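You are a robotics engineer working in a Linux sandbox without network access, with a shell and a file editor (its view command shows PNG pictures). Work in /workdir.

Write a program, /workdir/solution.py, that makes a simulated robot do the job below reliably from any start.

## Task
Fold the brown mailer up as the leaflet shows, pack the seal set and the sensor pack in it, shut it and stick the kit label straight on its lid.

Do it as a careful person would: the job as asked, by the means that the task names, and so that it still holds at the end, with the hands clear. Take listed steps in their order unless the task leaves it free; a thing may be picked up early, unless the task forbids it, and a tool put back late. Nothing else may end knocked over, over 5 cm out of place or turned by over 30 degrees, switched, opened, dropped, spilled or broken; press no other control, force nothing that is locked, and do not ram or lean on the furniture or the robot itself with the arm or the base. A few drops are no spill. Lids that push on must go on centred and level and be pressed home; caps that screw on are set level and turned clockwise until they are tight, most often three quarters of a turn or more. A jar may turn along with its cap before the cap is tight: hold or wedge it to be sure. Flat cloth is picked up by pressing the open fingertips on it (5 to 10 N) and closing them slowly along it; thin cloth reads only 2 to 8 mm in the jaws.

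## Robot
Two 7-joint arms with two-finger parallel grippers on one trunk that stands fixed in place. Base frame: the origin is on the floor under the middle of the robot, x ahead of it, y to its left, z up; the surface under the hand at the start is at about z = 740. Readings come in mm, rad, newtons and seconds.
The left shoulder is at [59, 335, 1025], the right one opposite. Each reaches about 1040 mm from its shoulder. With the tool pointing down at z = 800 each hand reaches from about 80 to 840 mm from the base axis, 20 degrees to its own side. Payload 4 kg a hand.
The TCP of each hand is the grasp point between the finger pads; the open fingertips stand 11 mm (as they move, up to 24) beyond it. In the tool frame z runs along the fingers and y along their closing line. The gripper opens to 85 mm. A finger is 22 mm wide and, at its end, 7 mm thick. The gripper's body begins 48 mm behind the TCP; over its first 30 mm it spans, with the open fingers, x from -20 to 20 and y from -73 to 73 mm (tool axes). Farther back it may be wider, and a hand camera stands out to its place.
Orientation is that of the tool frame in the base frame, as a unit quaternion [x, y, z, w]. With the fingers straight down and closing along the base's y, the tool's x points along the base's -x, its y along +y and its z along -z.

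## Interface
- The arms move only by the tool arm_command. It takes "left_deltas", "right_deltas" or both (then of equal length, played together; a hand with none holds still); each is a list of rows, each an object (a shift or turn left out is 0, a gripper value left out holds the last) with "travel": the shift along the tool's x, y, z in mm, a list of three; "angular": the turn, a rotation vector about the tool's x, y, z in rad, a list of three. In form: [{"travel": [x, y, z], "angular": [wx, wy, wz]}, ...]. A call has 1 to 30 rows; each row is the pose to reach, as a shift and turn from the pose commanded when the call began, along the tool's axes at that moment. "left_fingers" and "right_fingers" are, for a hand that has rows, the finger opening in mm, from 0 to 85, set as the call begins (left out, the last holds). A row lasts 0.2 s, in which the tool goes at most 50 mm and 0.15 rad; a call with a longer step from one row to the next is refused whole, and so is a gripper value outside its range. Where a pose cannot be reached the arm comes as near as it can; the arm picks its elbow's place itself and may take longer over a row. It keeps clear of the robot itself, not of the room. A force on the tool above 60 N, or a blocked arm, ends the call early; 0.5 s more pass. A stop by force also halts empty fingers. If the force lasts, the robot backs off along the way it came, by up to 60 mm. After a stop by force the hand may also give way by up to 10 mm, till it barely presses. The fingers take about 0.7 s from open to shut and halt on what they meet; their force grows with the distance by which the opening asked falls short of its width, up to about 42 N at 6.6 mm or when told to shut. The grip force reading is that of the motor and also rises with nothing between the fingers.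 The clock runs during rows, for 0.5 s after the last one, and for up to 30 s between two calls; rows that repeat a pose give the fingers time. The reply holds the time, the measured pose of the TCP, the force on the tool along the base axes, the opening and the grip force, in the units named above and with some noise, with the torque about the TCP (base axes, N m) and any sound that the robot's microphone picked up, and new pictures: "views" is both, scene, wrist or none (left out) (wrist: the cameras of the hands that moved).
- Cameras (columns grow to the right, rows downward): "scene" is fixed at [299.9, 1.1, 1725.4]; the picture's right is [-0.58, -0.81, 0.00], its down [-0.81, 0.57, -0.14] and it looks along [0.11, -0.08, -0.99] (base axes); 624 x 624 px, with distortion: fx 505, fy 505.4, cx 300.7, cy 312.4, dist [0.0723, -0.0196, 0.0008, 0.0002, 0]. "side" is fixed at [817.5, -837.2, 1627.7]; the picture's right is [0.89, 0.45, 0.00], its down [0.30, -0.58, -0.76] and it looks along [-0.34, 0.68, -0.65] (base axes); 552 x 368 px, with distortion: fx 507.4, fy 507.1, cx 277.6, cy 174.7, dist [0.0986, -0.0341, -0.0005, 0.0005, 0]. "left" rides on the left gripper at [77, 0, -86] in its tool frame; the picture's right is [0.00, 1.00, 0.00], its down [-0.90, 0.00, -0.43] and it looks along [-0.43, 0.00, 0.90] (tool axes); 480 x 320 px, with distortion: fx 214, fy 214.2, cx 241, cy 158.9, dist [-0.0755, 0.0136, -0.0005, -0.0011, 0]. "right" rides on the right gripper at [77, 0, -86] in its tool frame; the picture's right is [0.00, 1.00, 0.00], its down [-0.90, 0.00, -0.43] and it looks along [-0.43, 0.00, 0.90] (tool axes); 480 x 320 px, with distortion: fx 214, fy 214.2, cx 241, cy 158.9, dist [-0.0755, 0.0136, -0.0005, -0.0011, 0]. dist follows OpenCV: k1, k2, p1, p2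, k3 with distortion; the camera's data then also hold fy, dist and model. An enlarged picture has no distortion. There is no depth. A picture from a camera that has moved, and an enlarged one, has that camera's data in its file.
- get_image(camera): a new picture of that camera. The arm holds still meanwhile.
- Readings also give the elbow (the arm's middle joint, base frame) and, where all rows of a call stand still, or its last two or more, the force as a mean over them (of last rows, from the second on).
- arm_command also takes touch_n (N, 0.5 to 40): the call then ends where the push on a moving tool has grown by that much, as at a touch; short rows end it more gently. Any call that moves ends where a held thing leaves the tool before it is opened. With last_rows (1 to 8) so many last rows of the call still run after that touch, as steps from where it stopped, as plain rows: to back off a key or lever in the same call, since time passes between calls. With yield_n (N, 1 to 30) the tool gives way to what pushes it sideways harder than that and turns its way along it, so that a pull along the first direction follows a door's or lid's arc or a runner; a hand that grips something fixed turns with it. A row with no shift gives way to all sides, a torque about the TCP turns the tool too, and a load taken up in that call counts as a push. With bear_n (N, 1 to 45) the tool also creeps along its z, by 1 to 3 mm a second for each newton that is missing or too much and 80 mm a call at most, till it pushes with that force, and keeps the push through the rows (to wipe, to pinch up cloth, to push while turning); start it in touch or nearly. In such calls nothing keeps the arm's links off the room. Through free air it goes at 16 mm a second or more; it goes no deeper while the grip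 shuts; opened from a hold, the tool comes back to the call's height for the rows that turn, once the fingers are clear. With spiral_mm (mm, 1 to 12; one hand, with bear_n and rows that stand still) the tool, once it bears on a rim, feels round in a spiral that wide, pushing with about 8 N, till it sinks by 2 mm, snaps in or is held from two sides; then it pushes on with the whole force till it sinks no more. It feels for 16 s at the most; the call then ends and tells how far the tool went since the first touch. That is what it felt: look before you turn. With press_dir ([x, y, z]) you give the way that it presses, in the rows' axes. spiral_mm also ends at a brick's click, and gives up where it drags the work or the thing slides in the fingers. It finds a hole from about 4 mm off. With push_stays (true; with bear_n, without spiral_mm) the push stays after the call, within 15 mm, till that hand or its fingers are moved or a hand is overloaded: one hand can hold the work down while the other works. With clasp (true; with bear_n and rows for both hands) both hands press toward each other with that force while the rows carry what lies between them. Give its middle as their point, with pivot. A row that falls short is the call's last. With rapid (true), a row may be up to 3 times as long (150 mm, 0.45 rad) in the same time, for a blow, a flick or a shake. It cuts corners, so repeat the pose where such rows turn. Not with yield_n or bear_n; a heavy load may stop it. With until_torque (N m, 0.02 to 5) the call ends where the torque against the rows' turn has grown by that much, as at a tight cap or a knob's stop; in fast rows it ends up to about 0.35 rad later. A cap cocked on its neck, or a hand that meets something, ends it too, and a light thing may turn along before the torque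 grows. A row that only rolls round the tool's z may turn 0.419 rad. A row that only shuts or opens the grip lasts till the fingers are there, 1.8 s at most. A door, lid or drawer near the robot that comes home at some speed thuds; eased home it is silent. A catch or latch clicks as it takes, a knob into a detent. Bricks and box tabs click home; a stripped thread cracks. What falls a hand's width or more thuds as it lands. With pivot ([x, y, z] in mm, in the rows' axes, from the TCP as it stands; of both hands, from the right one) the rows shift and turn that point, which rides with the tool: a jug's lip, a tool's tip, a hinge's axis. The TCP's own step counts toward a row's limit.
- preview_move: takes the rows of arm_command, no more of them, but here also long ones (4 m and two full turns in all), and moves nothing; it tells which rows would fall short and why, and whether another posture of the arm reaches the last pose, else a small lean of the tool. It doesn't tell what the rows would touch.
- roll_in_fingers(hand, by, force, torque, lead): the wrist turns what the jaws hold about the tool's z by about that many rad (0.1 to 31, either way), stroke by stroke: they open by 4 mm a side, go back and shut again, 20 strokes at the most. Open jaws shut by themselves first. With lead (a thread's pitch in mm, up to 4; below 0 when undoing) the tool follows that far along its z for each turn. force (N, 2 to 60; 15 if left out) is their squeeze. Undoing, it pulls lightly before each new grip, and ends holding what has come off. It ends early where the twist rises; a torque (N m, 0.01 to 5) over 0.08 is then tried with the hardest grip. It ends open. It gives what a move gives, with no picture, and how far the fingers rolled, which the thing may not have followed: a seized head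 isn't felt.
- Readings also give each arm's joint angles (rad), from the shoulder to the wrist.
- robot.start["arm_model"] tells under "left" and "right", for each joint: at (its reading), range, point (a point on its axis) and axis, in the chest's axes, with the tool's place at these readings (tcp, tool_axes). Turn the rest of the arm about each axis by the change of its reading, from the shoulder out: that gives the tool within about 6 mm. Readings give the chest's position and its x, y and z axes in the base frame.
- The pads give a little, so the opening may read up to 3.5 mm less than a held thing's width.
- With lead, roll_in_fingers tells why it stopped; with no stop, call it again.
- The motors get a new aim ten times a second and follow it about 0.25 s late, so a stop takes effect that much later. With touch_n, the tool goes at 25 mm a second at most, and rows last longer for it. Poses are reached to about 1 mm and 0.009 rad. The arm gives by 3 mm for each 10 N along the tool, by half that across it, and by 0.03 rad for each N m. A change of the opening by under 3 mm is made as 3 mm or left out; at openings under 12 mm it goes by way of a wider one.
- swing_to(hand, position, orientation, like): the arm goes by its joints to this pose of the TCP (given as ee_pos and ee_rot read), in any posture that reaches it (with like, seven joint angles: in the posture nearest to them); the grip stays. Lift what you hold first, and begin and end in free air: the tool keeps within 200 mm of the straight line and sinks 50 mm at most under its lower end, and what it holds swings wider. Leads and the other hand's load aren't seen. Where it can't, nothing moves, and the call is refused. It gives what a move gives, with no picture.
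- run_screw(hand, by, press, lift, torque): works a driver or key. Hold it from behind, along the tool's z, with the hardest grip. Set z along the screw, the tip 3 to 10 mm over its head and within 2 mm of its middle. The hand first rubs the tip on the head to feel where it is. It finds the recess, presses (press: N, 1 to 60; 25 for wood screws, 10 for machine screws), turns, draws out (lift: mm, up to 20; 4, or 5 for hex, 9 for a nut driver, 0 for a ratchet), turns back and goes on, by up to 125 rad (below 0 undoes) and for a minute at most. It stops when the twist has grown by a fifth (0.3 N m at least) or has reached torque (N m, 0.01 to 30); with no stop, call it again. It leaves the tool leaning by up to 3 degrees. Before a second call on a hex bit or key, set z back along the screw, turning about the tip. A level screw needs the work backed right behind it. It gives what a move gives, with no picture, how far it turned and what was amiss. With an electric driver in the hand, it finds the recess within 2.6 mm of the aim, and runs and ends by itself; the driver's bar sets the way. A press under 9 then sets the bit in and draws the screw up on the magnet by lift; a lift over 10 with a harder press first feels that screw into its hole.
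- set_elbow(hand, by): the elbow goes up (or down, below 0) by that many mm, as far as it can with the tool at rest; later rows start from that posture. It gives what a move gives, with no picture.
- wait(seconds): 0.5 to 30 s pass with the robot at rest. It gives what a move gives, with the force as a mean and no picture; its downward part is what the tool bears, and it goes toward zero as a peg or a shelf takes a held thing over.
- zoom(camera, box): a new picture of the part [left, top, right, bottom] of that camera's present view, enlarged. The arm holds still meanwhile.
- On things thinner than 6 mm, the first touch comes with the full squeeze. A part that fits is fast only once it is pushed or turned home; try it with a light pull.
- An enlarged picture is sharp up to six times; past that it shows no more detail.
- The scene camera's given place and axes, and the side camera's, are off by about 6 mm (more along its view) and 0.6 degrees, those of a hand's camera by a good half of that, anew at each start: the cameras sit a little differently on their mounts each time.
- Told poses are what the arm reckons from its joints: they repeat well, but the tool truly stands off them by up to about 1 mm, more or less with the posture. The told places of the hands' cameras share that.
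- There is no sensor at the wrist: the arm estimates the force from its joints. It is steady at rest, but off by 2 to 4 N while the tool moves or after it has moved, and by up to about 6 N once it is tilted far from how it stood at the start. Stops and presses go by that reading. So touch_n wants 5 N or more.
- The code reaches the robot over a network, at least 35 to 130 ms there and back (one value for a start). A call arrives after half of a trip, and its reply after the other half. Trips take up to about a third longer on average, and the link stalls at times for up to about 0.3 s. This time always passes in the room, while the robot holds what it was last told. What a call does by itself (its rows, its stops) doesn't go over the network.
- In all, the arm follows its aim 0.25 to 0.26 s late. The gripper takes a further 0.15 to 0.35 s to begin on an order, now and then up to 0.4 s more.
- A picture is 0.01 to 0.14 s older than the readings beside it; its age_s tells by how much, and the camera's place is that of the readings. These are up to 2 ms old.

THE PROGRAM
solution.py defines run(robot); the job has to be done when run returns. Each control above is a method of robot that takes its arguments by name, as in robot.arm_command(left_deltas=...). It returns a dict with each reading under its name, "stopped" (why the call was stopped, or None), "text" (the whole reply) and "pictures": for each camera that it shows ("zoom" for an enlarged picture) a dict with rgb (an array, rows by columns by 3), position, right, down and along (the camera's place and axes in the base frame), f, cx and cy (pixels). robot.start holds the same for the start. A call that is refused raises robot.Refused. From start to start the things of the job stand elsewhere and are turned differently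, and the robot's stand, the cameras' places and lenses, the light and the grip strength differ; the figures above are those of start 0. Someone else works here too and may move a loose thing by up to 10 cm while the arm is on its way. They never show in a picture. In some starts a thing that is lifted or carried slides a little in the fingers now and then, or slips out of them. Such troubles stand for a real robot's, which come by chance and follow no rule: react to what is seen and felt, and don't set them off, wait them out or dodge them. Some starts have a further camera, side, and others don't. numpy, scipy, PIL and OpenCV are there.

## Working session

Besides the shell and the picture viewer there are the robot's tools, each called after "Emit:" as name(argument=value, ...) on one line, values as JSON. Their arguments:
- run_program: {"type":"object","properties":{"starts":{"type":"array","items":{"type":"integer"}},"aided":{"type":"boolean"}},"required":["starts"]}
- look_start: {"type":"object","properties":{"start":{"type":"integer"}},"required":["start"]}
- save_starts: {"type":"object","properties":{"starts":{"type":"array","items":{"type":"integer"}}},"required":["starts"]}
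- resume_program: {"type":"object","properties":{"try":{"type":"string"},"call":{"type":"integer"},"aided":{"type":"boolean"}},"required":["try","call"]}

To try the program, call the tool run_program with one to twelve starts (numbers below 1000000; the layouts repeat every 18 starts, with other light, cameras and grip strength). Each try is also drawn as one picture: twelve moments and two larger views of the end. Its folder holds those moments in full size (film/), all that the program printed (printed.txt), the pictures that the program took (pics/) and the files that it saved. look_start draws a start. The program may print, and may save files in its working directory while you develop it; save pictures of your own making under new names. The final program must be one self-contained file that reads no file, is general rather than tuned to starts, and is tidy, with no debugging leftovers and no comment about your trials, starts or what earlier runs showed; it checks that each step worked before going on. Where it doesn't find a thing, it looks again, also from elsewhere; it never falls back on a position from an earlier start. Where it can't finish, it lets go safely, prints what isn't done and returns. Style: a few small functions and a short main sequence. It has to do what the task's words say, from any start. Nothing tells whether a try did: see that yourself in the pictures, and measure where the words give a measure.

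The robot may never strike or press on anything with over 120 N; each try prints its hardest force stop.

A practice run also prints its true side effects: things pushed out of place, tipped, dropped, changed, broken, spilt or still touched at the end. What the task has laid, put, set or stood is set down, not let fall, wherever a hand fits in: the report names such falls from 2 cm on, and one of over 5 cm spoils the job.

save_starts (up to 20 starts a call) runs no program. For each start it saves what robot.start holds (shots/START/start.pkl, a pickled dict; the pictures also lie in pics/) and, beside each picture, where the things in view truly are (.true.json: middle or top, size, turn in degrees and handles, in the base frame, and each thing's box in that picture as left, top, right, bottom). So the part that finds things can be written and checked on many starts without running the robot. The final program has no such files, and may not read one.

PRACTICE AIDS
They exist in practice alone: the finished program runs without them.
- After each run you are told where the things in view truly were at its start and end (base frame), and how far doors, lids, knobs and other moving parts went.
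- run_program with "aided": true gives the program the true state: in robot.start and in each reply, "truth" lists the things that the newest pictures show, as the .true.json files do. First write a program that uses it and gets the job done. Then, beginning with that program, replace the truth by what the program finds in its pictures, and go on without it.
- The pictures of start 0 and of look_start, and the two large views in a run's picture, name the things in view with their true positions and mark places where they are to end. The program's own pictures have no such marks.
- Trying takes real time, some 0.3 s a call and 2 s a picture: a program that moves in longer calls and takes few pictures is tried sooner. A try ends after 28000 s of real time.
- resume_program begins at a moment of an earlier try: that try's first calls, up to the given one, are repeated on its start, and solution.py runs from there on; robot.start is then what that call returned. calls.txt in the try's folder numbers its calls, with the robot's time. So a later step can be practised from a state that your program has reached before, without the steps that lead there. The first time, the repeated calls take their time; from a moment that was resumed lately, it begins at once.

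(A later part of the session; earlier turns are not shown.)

```bash
cd /workdir/dev; wc -l p/*.py; cat p/a_core.py p/d_arms.py
```

```text
  100 p/a_core.py
   58 p/b_shapes.py
  226 p/c_view.py
  103 p/d_arms.py
  171 p/e_room.py
  242 p/f_walls.py
   40 p/g_pack.py
   95 p/h_lid.py
   70 p/i_label.py
   29 p/z_run.py
 1134 total
"""Folds the brown mailer, packs the seal set and the sensor pack, shuts it and sticks the kit label on.

Lengths are in mm and angles in degrees. The mailer's frame has its origin under the middle of
the base panel, u to the right, v toward the lid and z up.
"""
import re

import cv2
import numpy as np
from scipy.ndimage import distance_transform_edt
from scipy.optimize import least_squares
from scipy.spatial.transform import Rotation

TABLE = 740.0
CARD = 2.8
LEFT, RIGHT = -1, 1
NAME = {LEFT: "left", RIGHT: "right"}
U, V, UP = np.eye(3)


class Failed(Exception):
    """A step could not be done."""


# ---------------------------------------------------------------- geometry

def vec(*parts):
    return np.array(parts, float)


def sin(degrees):
    return np.sin(np.radians(degrees))


def cos(degrees):
    return np.cos(np.radians(degrees))


def wrap(degrees, period=360):
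    return (degrees + period / 2) % period - period / 2


def turn(axis, degrees):
    return Rotation.from_rotvec(axis * np.radians(degrees)).as_matrix()


def steps(first, last, step):
    return np.linspace(first, last, int(np.ceil(abs(last - first) / step)) + 1)


def arc(hinge, outward, radius, angle):
    return hinge + radius * (outward * cos(angle) + UP * sin(angle))


def finger_reach(opening):
    """How far the fingertips stand beyond the TCP."""
    return np.sqrt(57.5 ** 2 - (opening / 2 - 5.5) ** 2) - 33


def attitude(side, heading=0, out=0, back=0):
    """Tool axes for a hand that points down. heading turns the camera from the lid's side
    outward; out and back lean the wrist outward and toward the lid."""
    down = np.array([V, U, -UP]).T
    return turn(U, -back) @ turn(V, side * out) @ turn(UP, -side * heading) @ down


def lowest(tool, opening=0):
    """How far the lowest corner of the fingertips is under their middle."""
    return 11 * abs(tool[2, 0]) + (opening / 2 + 7) * abs(tool[2, 1])


class Frame:
    """A frame on the table: x, y and the direction of its u axis."""

    def __init__(self, x, y, yaw=-90):
        self.x, self.y, self.yaw = x, y, yaw
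        self.origin = vec(x, y, TABLE)
        self.axes = turn(UP, yaw)

    def world(self, points):
        return self.origin + np.asarray(points, float) @ self.axes.T

    def local(self, points):
        return (np.asarray(points, float) - self.origin) @ self.axes

    def shifted(self, by, turned=0):
        return Frame(*self.world(by)[:2], self.yaw + turned)

    def distance(self, other):
        return np.hypot(self.x - other.x, self.y - other.y)

    def pose(self, point, tool, opening=0, finger=None):
        """The TCP pose that puts the middle of the fingertips at a point or, with a direction
        given as finger, the inner tip edge of the finger on that side."""
        offset = vec(0, 0, finger_reach(opening))
        if finger is not None:
            offset[1] = np.sign(tool[:, 1] @ finger) * opening / 2
        return self.world(point - tool @ offset), self.axes @ tool


# ---------------------------------------------------------------- moving

class Arms:
    """Moves both hands through absolute poses, each a position and the tool's axes."""

    def __init__(self, robot):
        self.robot, self.reply, self.clicked = robot, robot.start, False
        self.aim = {side: self.pose(side) for side in NAME}

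    def read(self, side, what):
        return np.array(self.reply[f"{NAME[side]}_{what}"], float)

    def pose(self, side):
        return self.read(side, "ee_pos"), Rotation.from_quat(self.read(side, "ee_rot")).as_matrix()

    def tip(self, side, finger=None):
        """The middle of the fingertips, or the inner tip edge of the finger in that direction."""
        position, axes = self.pose(side)
        opening = max(float(self.read(side, "grip_width")), 0)
        across = 0 if finger is None else np.sign(axes[:, 1] @ finger) * opening / 2
        return position + axes @ vec(0, across, finger_reach(opening))

    def rows(self, side, poses, step):
        rows, (p0, r0) = [], self.aim[side]
        for p, r in poses if isinstance(poses, list) else [poses]:
            swing = Rotation.from_matrix(r0.T @ r).as_rotvec()
            count = int(np.ceil(max(np.linalg.norm(p - p0) / step, np.linalg.norm(swing) / 0.13, 1e-6)))
            for share in np.arange(1, count + 1) / count:
                rows.append((p0 + share * (p - p0), r0 @ Rotation.from_rotvec(share * swing).as_matrix()))
            p0, r0 = p, r
        return rows

    def deltas(self, side, rows):
        p0, r0 = self.aim[side]
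        return [{"travel": (r0.T @ (p - p0)).tolist(), "angular": Rotation.from_matrix(r0.T @ r).as_rotvec().tolist()}
                for p, r in rows]

    def move(self, paths, step=35, fingers=None, carrying=False, **options):
        """Plays {side: pose or list of poses}, with fingers as {side: opening}. False if it ended
        early. Unless it is carrying something, card that slips from the jaws doesn't end it."""
        rows = {side: self.rows(side, poses, step) for side, poses in paths.items()}
        count = max(map(len, rows.values()))
        rows = {side: path + path[-1:] * (count - len(path)) for side, path in rows.items()}
        call = {NAME[side] + "_deltas": self.deltas(side, path[:30]) for side, path in rows.items()}
        call.update({NAME[side] + "_fingers": float(opening) for side, opening in (fingers or {}).items()})
        self.reply = self.robot.arm_command(**call, **options)
        self.clicked |= "click" in self.reply["text"]
        short = self.reply["stopped"] or "out of reach" in self.reply["text"]
        for side, path in rows.items():
            self.aim[side] = self.pose(side) if short or "bear_n" in options else path[:30][-1]
        if self.reply["stopped"]:
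            self.aim = {side: self.pose(side) for side in NAME}
        slipped = re.search(r"in row (\d+).*held thing left", self.reply["text"])
        if slipped and not carrying:
            done = min(int(slipped[1]), count - 1)
        elif short or count <= 30:
            return not short
        else:
            done = 30
        return self.move({side: path[done:] for side, path in rows.items()}, step, None, carrying, **options)

    def grip(self, side, opening, rows=5):
        """Sets the jaws with the hand at rest; returns the width that they come to."""
        self.move({side: [self.aim[side]] * rows}, fingers={side: opening})
        return float(self.read(side, "grip_width"))

    def bear(self, side, force):
        """Presses straight down and stays so."""
        down = self.aim[side][1].T @ -UP
        self.move({side: [self.aim[side]] * 8}, bear_n=force, push_stays=True, press_dir=down.tolist())

    def rise(self, by, *sides):
        self.move({side: (self.aim[side][0] + by * UP, self.aim[side][1]) for side in sides})

    def swing(self, side, pose):
        """Goes to a pose in the posture that leaves the wrist most room."""
        self.reply = self.robot.swing_to(hand=NAME[side], position=pose[0].tolist(), like=[0, 0.4, 0, 1.7, 0, 1.1, 0],
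                                         orientation=Rotation.from_matrix(pose[1]).as_quat().tolist())
        self.aim[side] = self.pose(side) if self.reply["stopped"] else pose


def spare_reach(pose):
    """How far the left wrist is, for a pose, from being too near to its shoulder or too far."""
    distance = np.linalg.norm(pose[0] - 310 * pose[1][:, 2] - (59, 335, 1025))
    return min(distance - 250, 730 - distance)


def park(arms, box, *sides):
    """Takes hands, or both, out of the way beside the mailer, where their cameras see it."""
    poses = {side: box.pose(vec(side * 260, 0, 200), attitude(side, 0, 20)) for side in sides or NAME}
    arms.move(poses)
    for side, pose in poses.items():
        arms.swing(side, pose)


def insist(what, step, *arguments, tries=4):
    """Repeats a step until it tells that it has worked."""
    for _ in range(tries):
        if step(*arguments):
            return
    raise Failed(f"could not {what}")
```

```bash
cd /workdir/dev; cat p/b_shapes.py p/e_room.py
```

```text
# ---------------------------------------------------------------- shapes of the things

def rectangle(half_width, length, first=0):
    return [(-half_width, first), (half_width, first), (half_width, length), (-half_width, length)]


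def slab(outline, bottom, top):
    """The corners of a convex body with an outline in u and v."""
    return np.array([(u, v, z) for u, v in outline for z in (bottom, top)], float)


EAR = [(2, 0), (2, 42.5), (6, 46.5), (38, 46.5), (53, 21), (54.5, 0)]
WING = [(0.5, 0), (6.5, 16), (13, 25), (20.5, 32), (37, 43.5), (45, 47.5), (74.5, 47.5), (92, 0)]
TUCK = [(-72, 0), (72, 0), (72, 30), (65, 44), (50, 50), (-50, 50), (-65, 44), (-72, 30)]

# name: (parent, direction from the parent, distance of the crease, outline along and from the crease)
PANELS = {"front": ("base", -V, 51.5, rectangle(85, 56)), "back": ("base", V, 51.5, rectangle(85, 57)),
          "lid": ("back", V, 57, rectangle(77, 99.7)), "tuck": ("lid", V, 99.7, TUCK)}
for hand, name in NAME.items():
    PANELS.update({f"{name} front ear": ("front", hand * U, 85, EAR), f"{name} back ear": ("back", hand * U, 85, EAR),
                   f"{name} wing": ("lid", hand * U, 77, WING),
                   f"{name} outer": ("base", hand * U, 88, rectangle(52.5, 57)),
                   f"{name} top": (f"{name} outer", V, 57, rectangle(48, 7)),
                   f"{name} inner": (f"{name} top", V, 7, [(-48, 0), (48, 0), (45.5, 54.5), (-45.5, 54.5)])})


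def mailer_shape(folds):
    """The mailer's panels as convex bodies, with its creases folded by these angles."""
    placed = {"base": (UP * CARD / 2, np.eye(3))}
    bodies = [slab(rectangle(88, 51.5, -51.5), 0, CARD)]
    for name, (parent, outward, distance, outline) in PANELS.items():
        origin, axes = placed[parent]
        c, s = cos(folds.get(name, 0)), sin(folds.get(name, 0))
        origin = origin + axes @ outward * distance
        axes = axes @ np.array([abs(outward[[1, 0, 2]]), c * outward + s * UP, c * UP - s * outward]).T
        placed[name] = origin, axes
        bodies.append(origin + slab(outline, -CARD / 2, CARD / 2) @ axes.T)
    return bodies


class Thing:
    """A thing to find: its kind of surface, the least part of it that shows as such, the colour that
    marks it, what is seen round it, and convex bodies. The first is the thing itself, long along v;
    the others are joined to it."""

    def __init__(self, name, kind, fill, mark, grounds, *bodies):
        self.name, self.kind, self.fill, self.mark, self.grounds, self.bodies = name, kind, fill, mark, grounds, bodies
        self.width = np.ptp(bodies[0][:, 0])
        self.top = bodies[0][:, 2].max()


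SEAL_SET = Thing("seal set", "pack", 0.35, "blue", ("table", "card"), slab(rectangle(25, 35, -35), 0, 16))
SENSOR_PACK = Thing("sensor pack", "pack", 0.35, "yellow", ("table", "card"), slab(rectangle(20, 40, -40), 0, 17))
LABEL = Thing("kit label", "white", 0.65, "white", ("table",), slab(rectangle(26, 36, -36), 75, 75),
              slab(rectangle(33, 70, 3.5), 74, 74), slab(rectangle(29, 155, 80), 74, 100))
DISPENSER = slab(rectangle(45, 170, -38), 0, 0)


# ---------------------------------------------------------------- making room

MIDDLE = Frame(480, 0)


def get_ready(arms):
    """Both hands high beside the work, with their cameras looking back at it."""
    ready = {side: MIDDLE.pose(vec(side * 290, -30, 290), attitude(side)) for side in NAME}
    arms.move({side: (ready[side][0], arms.aim[side][1]) for side in NAME}, fingers={LEFT: 0, RIGHT: 0})
    for side in NAME:
        arms.swing(side, ready[side])


def find_blank(eyes, picture):
    view, blank = eyes.lay(picture, MIDDLE.origin, 650), mailer_shape({})
    box = fit([view], "card", view.search("card", "card", blank, range(0, 360, 5)), lambda _: blank)[0]
    return box if view.share("card", box, blank) > 0.4 and view.share("table", box, blank) < 0.1 else None


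def survey(arms, eyes):
    """Looks from three places, calibrates the cameras and returns the mailer and the pictures."""
    for _ in range(3):
        pictures = []
        for u, heading in ((170, 90), (250, 45), (330, 0)):
            arms.move({side: MIDDLE.pose(vec(side * u, -30, 250), attitude(side, heading)) for side in NAME})
            arms.move(arms.aim)
            pictures += [eyes.take(camera) for camera in eyes.errors]
        first, box = find_blank(eyes, pictures[0]), find_blank(eyes, pictures[-3])
        if box and (first is None or first.distance(box) < 4):
            close = [picture for picture in pictures if picture["camera"] != "scene"]
            eyes.calibrate(close + [eyes.take("scene", box.world(60 * V), 260)], box)
            return Mailer(eyes, box), pictures
    raise Failed("could not find the mailer")


def look_around(arms, eyes, thing, side):
    """Finds a thing wherever it is, looking from one place after another."""
    for u, v in ((330, -30), (450, 80), (450, -130), (200, 60)):
        arms.move({side: [MIDDLE.pose(vec(side * u, v, 280), attitude(side, 30))] * 2})
        place = eyes.find(thing, [eyes.take("scene"), eyes.take(NAME[side])], MIDDLE, 650)
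        if place:
            return place
    raise Failed(f"could not find the {thing.name}")


class Table:
    """A map of what is not free table. The mailer and the packs, which will be moved, are left out."""

    def __init__(self, eyes, pictures, movable, label):
        views = [eyes.lay(picture, MIDDLE.origin, 650) for picture in pictures]
        self.view = views[0]
        self.view.eye = MIDDLE.world(1e6 * UP)
        free = np.max([view.seen["table"] for view in views] + [self.view.cover(*one, 15) for one in movable], 0)
        self.taken = cv2.morphologyEx(np.float32(free < 0.5), cv2.MORPH_OPEN, np.ones((5, 5)))
        self.take(label, [DISPENSER])

    def take(self, frame, bodies, margin=0):
        self.taken = np.maximum(self.taken, self.view.cover(frame, bodies, margin))

    def room(self, outlines, cost):
        """The cheapest place, square to the robot, at which these outlines lie on free table."""
        needed = self.view.paint(MIDDLE, [slab(outline, 0, 0) for outline in outlines])
        blocked = cv2.filter2D(self.taken, -1, needed) * self.view.cell ** 2
        x, y = (first + index * self.view.cell for first, index in zip(self.view.corner, np.indices(needed.shape)[::-1]))
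        best = np.argmin(blocked / 4 + cost(x, y))
        return Frame(x.flat[best], y.flat[best])


def plan_places(table):
    """Where the mailer is to lie for each part of the job."""
    def near(x_best, y_best, x_least):
        return lambda x, y: np.hypot(x - x_best, y - y_best) + 3 * np.maximum(x_least(abs(y)) - x, 0)
    blank = [rectangle(225, 62, -62), rectangle(140, 200, -62)]
    sides = table.room([rectangle(290, 90, -62), rectangle(130, 160)], near(415, 0, lambda y: 390 + 0.7 * y))
    lid = table.room([rectangle(230, 70, -62), rectangle(130, 180)], near(435, 0, lambda y: 410 + 0.5 * y))
    flat = near(sides.x, sides.y, lambda y: 0)
    return {"turn": table.room([rectangle(160, 290, -170), rectangle(230, 220, -100)], flat),
            "front": table.room(blank + [rectangle(140, 0, -145), rectangle(85, 272)], flat),
            "back": table.room(blank + [rectangle(85, 290)], flat), "sides": sides, "lid": lid}


def drag(arms, mailer, goal):
    """Slides the mailer to a place with the fingertips of both hands, stroke by stroke."""
    pivot, spread = (0 * V, 120) if mailer.folds else (45 * V, 88)
    tools = {side: attitude(side, 0, 8) for side in NAME}
    for _ in range(14):
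        box = mailer.look()
        by = wrap(goal.yaw - box.yaw)
        if box.distance(goal) < 9 and abs(by) < 3:
            return
        by, shift = np.clip(1.3 * by, -60, 60), 1.25 * (goal.world(pivot) - box.world(pivot))
        heading = box.yaw + by / 2 if mailer.folds else -90

        def hand(side, share, z):
            frame = Frame(*(box.world(pivot) + min(1.5 * share, 1) * shift)[:2], heading + by * (share - 0.5))
            return frame.pose(vec(side * spread, 0, z + lowest(tools[side])), tools[side])

        def follow(*moments, **options):
            return arms.move({side: [hand(side, *moment) for moment in moments] for side in NAME}, **options)
        follow((0, 130), (0, 30), fingers={LEFT: 0, RIGHT: 0})
        if mailer.look().distance(box) < 15:
            stroke = [(share, -2) for share in steps(0, 1, 0.08)]
            if follow((0, 10), (0, 5), (0, 1), *stroke, (1, 1), (1, 5), step=12):
                mailer.frame = Frame(*(box.world(pivot) + 0.7 * shift)[:2], box.yaw + 0.7 * by).shifted(-pivot)
        arms.rise(120, LEFT, RIGHT)
        park(arms, Frame(440, np.clip(mailer.frame.y, -60, 60)))
    raise Failed("could not bring the mailer to its place")


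def hand_side(place):
    """Of a pack's two frames, the one that suits the left wrist."""
    return Frame(place.x, place.y, wrap(place.yaw + 60, 180) - 60)


def pick(arms, eyes, pack, place, lean, depth, play=25):
    """Grips a pack across its width with the left hand, with the fingertips at this height.
    Returns where it lay, or None if it wasn't caught."""
    place = hand_side(place)
    at = lambda z: place.pose(vec(0, 0, z), attitude(LEFT, 0, 0, lean), pack.width)
    arms.move({LEFT: [at(150), at(80), at(80)]}, fingers={LEFT: pack.width + play})
    found = eyes.find(pack, [eyes.take("left")], place, 130)
    if found and found.distance(place) < 25 and abs(wrap(found.yaw - place.yaw, 180)) < 15:
        place = Frame(found.x, found.y, place.yaw + wrap(found.yaw - place.yaw, 180))
        arms.move({LEFT: [at(80), at(32)]}, step=20)
        if arms.move({LEFT: at(depth)}, step=5, touch_n=12) and abs(arms.grip(LEFT, pack.width - 5, 6) - pack.width + 1) < 3:
            return place
        arms.grip(LEFT, pack.width + play)
    arms.move({LEFT: at(150)})
    return None


def set_aside(arms, eyes, pack, spot):
    """Moves a pack, just above the table, to a spot beside the work and turns it square."""
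    place = hand_side(look_around(arms, eyes, pack, LEFT))
    if place.distance(spot) < 25 and abs(wrap(place.yaw - spot.yaw, 180)) < 15:
        return True
    reach = lambda frame, lean: spare_reach(frame.pose(10 * UP, attitude(LEFT, 0, 0, lean)))
    lean = max((0, -12, 12, -24, 24), key=lambda lean: min(reach(place, lean), reach(spot, lean), 60))
    tool = attitude(LEFT, 0, 0, lean)
    depth = 4 + 11 * abs(sin(lean))
    place = pick(arms, eyes, pack, place, lean, depth)
    if place:
        at = lambda frame, z: frame.pose(vec(0, 0, depth + z), tool, pack.width)
        held = arms.move({LEFT: [at(place, 21), at(spot, 21), at(spot, 5), at(spot, 0)]}, step=22, carrying=True)
        arms.grip(LEFT, pack.width + 20, 4)
        arms.rise(130, LEFT)
        return held
    return False


def make_room(arms, eyes):
    """Plans where to work and moves the packs out of the way. Returns the mailer and the places."""
    mailer, pictures = survey(arms, eyes)
    find = lambda thing, side: eyes.find(thing, pictures[-6:], MIDDLE, 650) or look_around(arms, eyes, thing, side)
    packs = {pack: find(pack, LEFT) for pack in (SEAL_SET, SENSOR_PACK)}
    box, blank = mailer.look(), mailer_shape({})
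    table = Table(eyes, pictures, [(box, blank)] + [(packs[pack], pack.bodies) for pack in packs], find(LABEL, RIGHT))
    places = plan_places(table)
    if abs(wrap(box.yaw + 90)) < 50:
        del places["turn"]
    for place in (box, *places.values()):
        table.take(place, [slab(rectangle(215, 260, -110), 0, 0)], 15)
    for pack, other in ((SEAL_SET, SENSOR_PACK), (SENSOR_PACK, SEAL_SET)):
        spare = table.taken
        table.take(packs[other], other.bodies)
        packs[pack] = table.room([rectangle(62, 60, -60)], lambda x, y: np.hypot(x - 540, y - places["sides"].y - 300))
        table.taken = spare
        insist(f"set the {pack.name} aside", set_aside, arms, eyes, pack, packs[pack])
    return mailer, places
```

```bash
cd /workdir/dev; cat p/f_walls.py p/g_pack.py
```

```text
# ---------------------------------------------------------------- folding the walls

FRONT, BACK = -1, 1
END = {FRONT: "front", BACK: "back"}


def hold_down(arms, mailer, side, point, tool, opening=0):
    """Pins the mailer to the table with one hand."""
    at = lambda z: mailer.frame.pose(point + (z + lowest(tool, opening)) * UP, tool, opening)
    arms.move({side: [at(110), at(30)]}, fingers={side: opening})
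    mailer.look()
    arms.move({side: [at(30), at(CARD + 0.5)]}, step=10)
    arms.bear(side, 30)


def hold_side(arms, mailer, side):
    hold_down(arms, mailer, side, side * 168 * U, attitude(side, 90, 16), 75)


def withdraw(arms, mailer, *sides):
    arms.rise(110, *sides)
    park(arms, mailer.frame, *sides)


def lift_edge(arms, box, side, tool, opening, edge, outward, length, bite, angle):
    """Bites into a flat panel's edge with one fingertip and swings it up about its crease."""
    at = lambda point: box.pose(point, tool, opening, outward)
    edge = edge + (7 * abs(tool[2, 1]) - 2) * UP
    arms.move({side: [at(edge + 10 * outward + 70 * UP), at(edge + 10 * outward + 5 * UP)]}, fingers={side: opening})
    arms.move({side: [at(edge + 9 * outward), at(edge - bite * outward)]}, step=3)
    felt = (box.local(arms.tip(side, box.axes @ outward)) - edge) @ outward
    hinge = edge + (felt - length) * outward
    clear = arc(hinge, outward, length + 22, angle - 8)
    angles = np.r_[steps(0, 400 / length, 100 / length), steps(600 / length, angle, 4)]
    arms.move({side: [at(arc(hinge, outward, length - 0.75 * bite, a)) for a in angles]})
    arms.move({side: [at(clear), at(clear + 25 * UP)]})


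def fold_front(arms, mailer):
    """Folds the front wall far over, so that it springs back upright."""
    hold_down(arms, mailer, LEFT, vec(5, 24, 0), attitude(LEFT, 0, 25, 10))
    if mailer.folds.get("front", 0) < 15:
        arms.move({RIGHT: mailer.frame.pose(vec(70, -100, 110), attitude(RIGHT, 90))})
        lift_edge(arms, mailer.frame, RIGHT, attitude(RIGHT, 90, 0, -8), 44, vec(25, -107.6, 0), -V, 56, 15, 56)
        mailer.expect(25, "front")
    box, hinge = mailer.look(), vec(50, -51.5, CARD / 2)
    at = lambda point: box.pose(point, attitude(RIGHT, 90, 10, -25), 0, -V)
    over = [at(arc(hinge, -V, np.interp(a, (20, 90), (48, 44)), a)) for a in steps(20, 170, 7)]
    arms.move({RIGHT: [at(vec(50, -128, 85)), at(vec(50, -122, 7))]}, fingers={RIGHT: 0})
    arms.move({RIGHT: [at(vec(50, -108, 7))] + over}, step=8)
    arms.move({RIGHT: over[:4:-2] + [at(vec(50, -95, 100))]})
    withdraw(arms, mailer, LEFT, RIGHT)
    mailer.expect(82, "front")
    mailer.expect(-35, "left front ear", "right front ear")
    mailer.look("front", hands=NAME)
    return mailer.folds["front"] > 65


def lift_back(arms, mailer):
    """Lifts the back wall, with the lid and the tuck, a little way by the tuck's edge."""
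    box = mailer.frame
    arms.move({RIGHT: box.pose(vec(40, 180, 130), attitude(RIGHT, 90))}, fingers={RIGHT: 60})
    lift_edge(arms, box, RIGHT, attitude(RIGHT, 90, 0, 6), 60, vec(-20, 258, 0), V, 206.5, 10, 90)
    arms.move({RIGHT: box.pose(vec(200, 130, 220), attitude(RIGHT, 90, 15))})
    mailer.look("back", hands=[RIGHT])
    return mailer.folds["back"] > 15


def fold_back(arms, mailer):
    """Folds the back wall far over, so that it springs back upright."""
    hold_side(arms, mailer, LEFT)
    if mailer.folds.get("back", 0) < 15:
        insist("lift the lid off the table", lift_back, arms, mailer, tries=6)
    box, hinge = mailer.frame, vec(-20, 48.5, CARD / 2)

    def at(angle, radius):
        tool = attitude(RIGHT, 90, 0, np.interp(angle, (35, 95), (0, 25)))
        return box.pose(arc(hinge, V, radius, angle) + np.interp(angle, (100, 150), (10, 0)) * V, tool)
    over = [at(a, np.interp(a, (95, 105, 115, 130), (186, 150, 100, 58))) for a in steps(15, 174, 3)]
    arms.move({RIGHT: [at(60, 240), at(35, 235), at(15, 222)]}, fingers={RIGHT: 0})
    arms.move({RIGHT: over + over[-1:] * 2}, step=15)
    arms.move({RIGHT: over[:14:-2] + [at(65, 240), box.pose(vec(190, 110, 220), attitude(RIGHT, 45, 25))]})
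    withdraw(arms, mailer, LEFT)
    park(arms, box, RIGHT)
    mailer.expect(86, "back")
    mailer.expect(10, "lid")
    mailer.expect(-25, "left back ear", "right back ear")
    mailer.look("back", hands=NAME)
    return mailer.folds["back"] > 70


def fold_ear(arms, box, side, end):
    """Sweeps an ear inward and presses it to its wall, so that it springs back square."""
    def at(u, inside, z=14):
        out = 50 if end == BACK else np.interp(u, (62, 112), (50, 35))
        back = np.interp(inside, (-50, 0), (8, 0)) if end == BACK else np.interp(inside, (-20, 30), (15, 0))
        return box.pose(vec(side * u, end * (51.5 - inside), z), attitude(side, 0, out, back))
    press = lambda inside, lean: box.pose(vec(side * 60, end * (51.5 - inside), 14), attitude(side, 0, 50, -end * lean))
    arms.move({side: [at(180, -60, 120), at(145, -60, 46), at(112, -60)]}, fingers={side: 0})
    arms.move({side: [at(112, 0), at(108, 26), at(85, 32), at(62, 32), press(22, 10), press(13, 15)]}, step=10)
    arms.move({side: [press(24, 8), at(62, 34), at(62, 52 + 6 * end, 20), at(135, 52 + 6 * end, 80), at(180, 52, 120)]})


def fold_ears(arms, mailer, side):
    hold_side(arms, mailer, -side)
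    ears = [f"{NAME[side]} {name} ear" for name in END.values()]
    for end, ear in zip(END, ears):
        if mailer.folds[ear] < 60:
            fold_ear(arms, mailer.look(), side, end)
            mailer.expect(87, ear)
    withdraw(arms, mailer, LEFT, RIGHT)
    mailer.look(*ears, hands=NAME)
    return min(mailer.folds[ear] for ear in ears) >= 60


def square_walls(arms, mailer):
    """Pushes the front and back walls, which folding the ears has bent outward, upright again."""
    hold_side(arms, mailer, RIGHT)
    for end, angle in ((BACK, 82), (FRONT, 90)):
        box, wall = mailer.look(), 65 + 42 / np.tan(np.radians(angle))
        at = lambda u, gap, z: box.pose(vec(-u, end * (wall + gap), z), attitude(LEFT, 0, 40, 10))
        way_in = [at(170, 35, 110), at(130, 35, 60), at(68, 35, 42)]
        arms.move({LEFT: way_in}, fingers={LEFT: 0})
        arms.move({LEFT: at(68, 0, 42)}, step=8)
        arms.move({LEFT: way_in[::-1]})
    withdraw(arms, mailer, LEFT, RIGHT)
    mailer.look("front", "back", hands=NAME)
    return min(mailer.folds["front"], mailer.folds["back"]) > 72


def raise_walls(arms, mailer, places):
    if "turn" in places:
        drag(arms, mailer, places["turn"])
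    drag(arms, mailer, places["front"])
    insist("fold the front wall", fold_front, arms, mailer)
    drag(arms, mailer, places["back"])
    insist("fold the back wall", fold_back, arms, mailer)
    drag(arms, mailer, places["sides"])
    for side in (RIGHT, LEFT):
        insist(f"fold the {NAME[side]} ears in", fold_ears, arms, mailer, side)
    insist("set the walls upright", square_walls, arms, mailer)


# ---------------------------------------------------------------- rolling the sides

def grip_front(arms, mailer, side):
    """Holds the mailer by its front wall."""
    at = lambda u, z: mailer.frame.pose(vec(side * u, -51.5, z), attitude(side, 90, 20))
    arms.move({side: [mailer.frame.pose(vec(side * 150, -80, 130), attitude(side, 90, 20)), at(65, 100)]}, fingers={side: 50})
    mailer.look()
    arms.move({side: [at(65, 100), at(48, 70), at(34, 30)]}, step=15)
    arms.grip(side, 0.5, 6)
    arms.move({side: [at(34, 26)] * 2})


def free_front(arms, box, side):
    tool = attitude(side, 90, 20)
    arms.move({side: [(arms.aim[side][0] + 3 * UP, arms.aim[side][1])] * 4}, fingers={side: 30})
    arms.move({side: [box.pose(vec(side * 50, -55, 75), tool), box.pose(vec(side * 150, -80, 130), tool)]})
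    park(arms, box, side)


def beside(box, side, s, z, opening, finger, out, back):
    """Puts the outer finger (1) or the inner one (-1) at s outside the side wall's crease."""
    point = vec(side * (88 + s), -18, z + CARD / 2)
    return box.pose(point, attitude(side, 0, out, back), opening, finger * side * U)


def curl_side(arms, mailer, side):
    """Lifts a flat side by its edge, pinches the inner wall and pulls the outer one upright by it."""
    box, name = mailer.look(held=True), NAME[side]
    at = lambda s, z, opening, out=14, back=0: beside(box, side, s, z, opening, 1, out, back)

    def raised(angle, opening=CARD):
        inner = np.interp(angle, (8, 90), (76, 102))
        s, z = 61 * cos(angle) + 22 * cos(inner) + 1.5, 61 * sin(angle) + 22 * sin(inner)
        return at(s, z, opening, 90 - inner, -18)
    arms.move({side: box.pose(vec(side * 200, -26, 110), attitude(side, 0, 14))})
    lift_edge(arms, box, side, attitude(side, 0, 8), 44, vec(side * 206.5, -25, 0), side * U, 60, 8, 40)
    arms.move({side: [at(128, 40, 46), at(126, 2, 46)]}, fingers={side: 46})
    arms.move({side: [at(52 + 61.5 * cos(a), max(61.5 * sin(a) - 19, 1.5), 46) for a in steps(15, 75, 5)]}, step=6)
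    for opening in (24, 0.5):
        arms.move({side: [raised(8, opening)] * 5}, fingers={side: opening})
    arms.move({side: [raised(a) for a in steps(8, 92, 5)]}, step=8)
    arms.move({side: [raised(80)]}, step=8)
    arms.grip(side, 24, 4)
    arms.move({side: [at(45, 100, 24, 14, -18), at(60, 130, 24, 14, -12)]}, step=15)
    park(arms, box, side)
    mailer.expect(45, f"{name} outer")
    mailer.expect(15, f"{name} top", f"{name} inner")
    mailer.look(f"{name} outer", hands=[side], held=True)
    return mailer.folds[f"{name} outer"] > 25


def over_wall(box, side, v, z, back, opening):
    """Jaws astride a side wall."""
    return box.pose(vec(side * min(84.6, 93 - opening / 2), v, z), attitude(side, 0, 0, back), opening)


def press_tab(arms, box, side):
    """Squeezes the inner wall to the outer one and presses on their top with the palm, till the tab clicks."""
    at = lambda z, opening=9: {side: [over_wall(box, side, 22, z, -40, opening)] * 3}
    arms.move(at(22))
    arms.grip(side, 8.5)
    for z in (16, 10, 5, *steps(2, -15, 2.5)):
        if not arms.move(at(z)) or arms.clicked or arms.read(side, "force")[2] > 52:
            break
    arms.move(at(22))
    arms.move(at(22, 20), fingers={side: 20})
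    return arms.clicked


def lock_side(arms, mailer, side):
    """Tips the inner wall over the ears and locks it."""
    box, arms.clicked = mailer.frame, False
    push = lambda s, z, out=15, opening=55, back=-17: beside(box, side, s, z, opening, -1, out, back)
    arms.move({side: [push(98, 125, back=-5), push(98, 66, back=-5)]}, fingers={side: 55})
    arms.move({side: [push(45, 78, back=-12), push(0, 88), push(-25, 80), push(-44, 64), push(-50, 52), push(-50, 38, 0)]}, step=8)
    for opening in (36, 22):
        arms.move({side: [push(1.5 - opening, 30, 0, opening)] * 4}, fingers={side: opening})
    arms.move({side: [over_wall(box, side, -5, 32, -25, 20), over_wall(box, side, 22, 30, -40, 20)]}, step=10)
    locked = any(press_tab(arms, box, side) for _ in range(3))
    arms.move({side: [over_wall(box, side, 10, 75, -30, 9), box.pose(vec(side * 85, 0, 130), attitude(side, 0, 6, -25))]})
    return locked


def lean_lid_back(arms, box, side):
    """Bends the lid back a little, out of the way of the other side and of the packs."""
    at = lambda v: box.pose(vec(side * 60, v, 130), attitude(side, 0, 10, -35))
    arms.move({side: [at(0), at(74), at(74), at(0)]}, fingers={side: 0}, step=12)


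def roll_side(arms, mailer, side):
    name = NAME[side]
    grip_front(arms, mailer, -side)
    insist(f"raise the {name} side", curl_side, arms, mailer, side)
    insist(f"lock the {name} side", lock_side, arms, mailer, side, tries=2)
    lean_lid_back(arms, mailer.frame, side)
    park(arms, mailer.frame, side)
    free_front(arms, mailer.frame, -side)
    mailer.folds.update({f"{name} outer": 90, f"{name} top": 81, f"{name} inner": 98, "front": 90, "back": 89, "lid": 0})
    mailer.look(hands=NAME)
# ---------------------------------------------------------------- packing

def inside(box, place):
    return bool(np.all(abs(box.local(place.origin)[:2]) < (80, 50)))


def lies_well(arms, mailer, pack):
    """Whether a pack lies square in the mailer, clear of where the lid's wings will come down."""
    box = mailer.frame
    arms.move({LEFT: [box.pose(vec(0, -35, 150), attitude(LEFT, 0, 0, -28))] * 2})
    place = mailer.eyes.find(pack, [mailer.eyes.take("left")], box, 110)
    park(arms, box, LEFT)
    return place is not None and bool(np.all(abs(box.local(place.world(pack.bodies[0]))[:, :2]) < (63, 53)))


def pack_in(arms, mailer, pack, u):
    """Lays a pack in the mailer, u from its middle, with the hand tilted away from the near wall."""
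    place = look_around(arms, mailer.eyes, pack, LEFT)
    within = inside(mailer.look(), place)
    place = pick(arms, mailer.eyes, pack, place, -28, 9 + CARD * within, 14 if within else 25)
    if place is None:
        return False
    tool, tilt = attitude(LEFT, 0, 0, -28), turn(V, -16 * np.sign(u))
    carry = lambda frame, *point: frame.pose(vec(*point), tool, pack.width)
    floor = vec(u, 0, CARD + pack.width / 2 * sin(16))
    put = lambda z, v: mailer.frame.pose(floor + v * V + tilt @ UP * (9 + z), tilt @ tool, pack.width)
    way = [carry(place, 0, 0, 80)] if within else [carry(place, 0, 0, 30), carry(mailer.frame, -190, -10, 30)]
    if arms.move({LEFT: way}, step=22, carrying=True):
        box = mailer.look()
        way = [] if within else [carry(box, -160, -15, 85), carry(box, -60, -15, 85)]
        if arms.move({LEFT: way + [put(66, -8), put(55, -4)]}, step=22, carrying=True):
            arms.move({LEFT: [put(30, -2), put(0, 2)]}, step=5, carrying=True, touch_n=12)
    arms.grip(LEFT, pack.width + 7, 4)
    position, axes = arms.aim[LEFT]
    arms.move({LEFT: [(position + mailer.frame.axes @ tilt @ by, axes) for by in (vec(0, -5, 25), vec(0, -25, 90))]})
    park(arms, mailer.frame, LEFT)
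    mailer.look()
    return lies_well(arms, mailer, pack)
```

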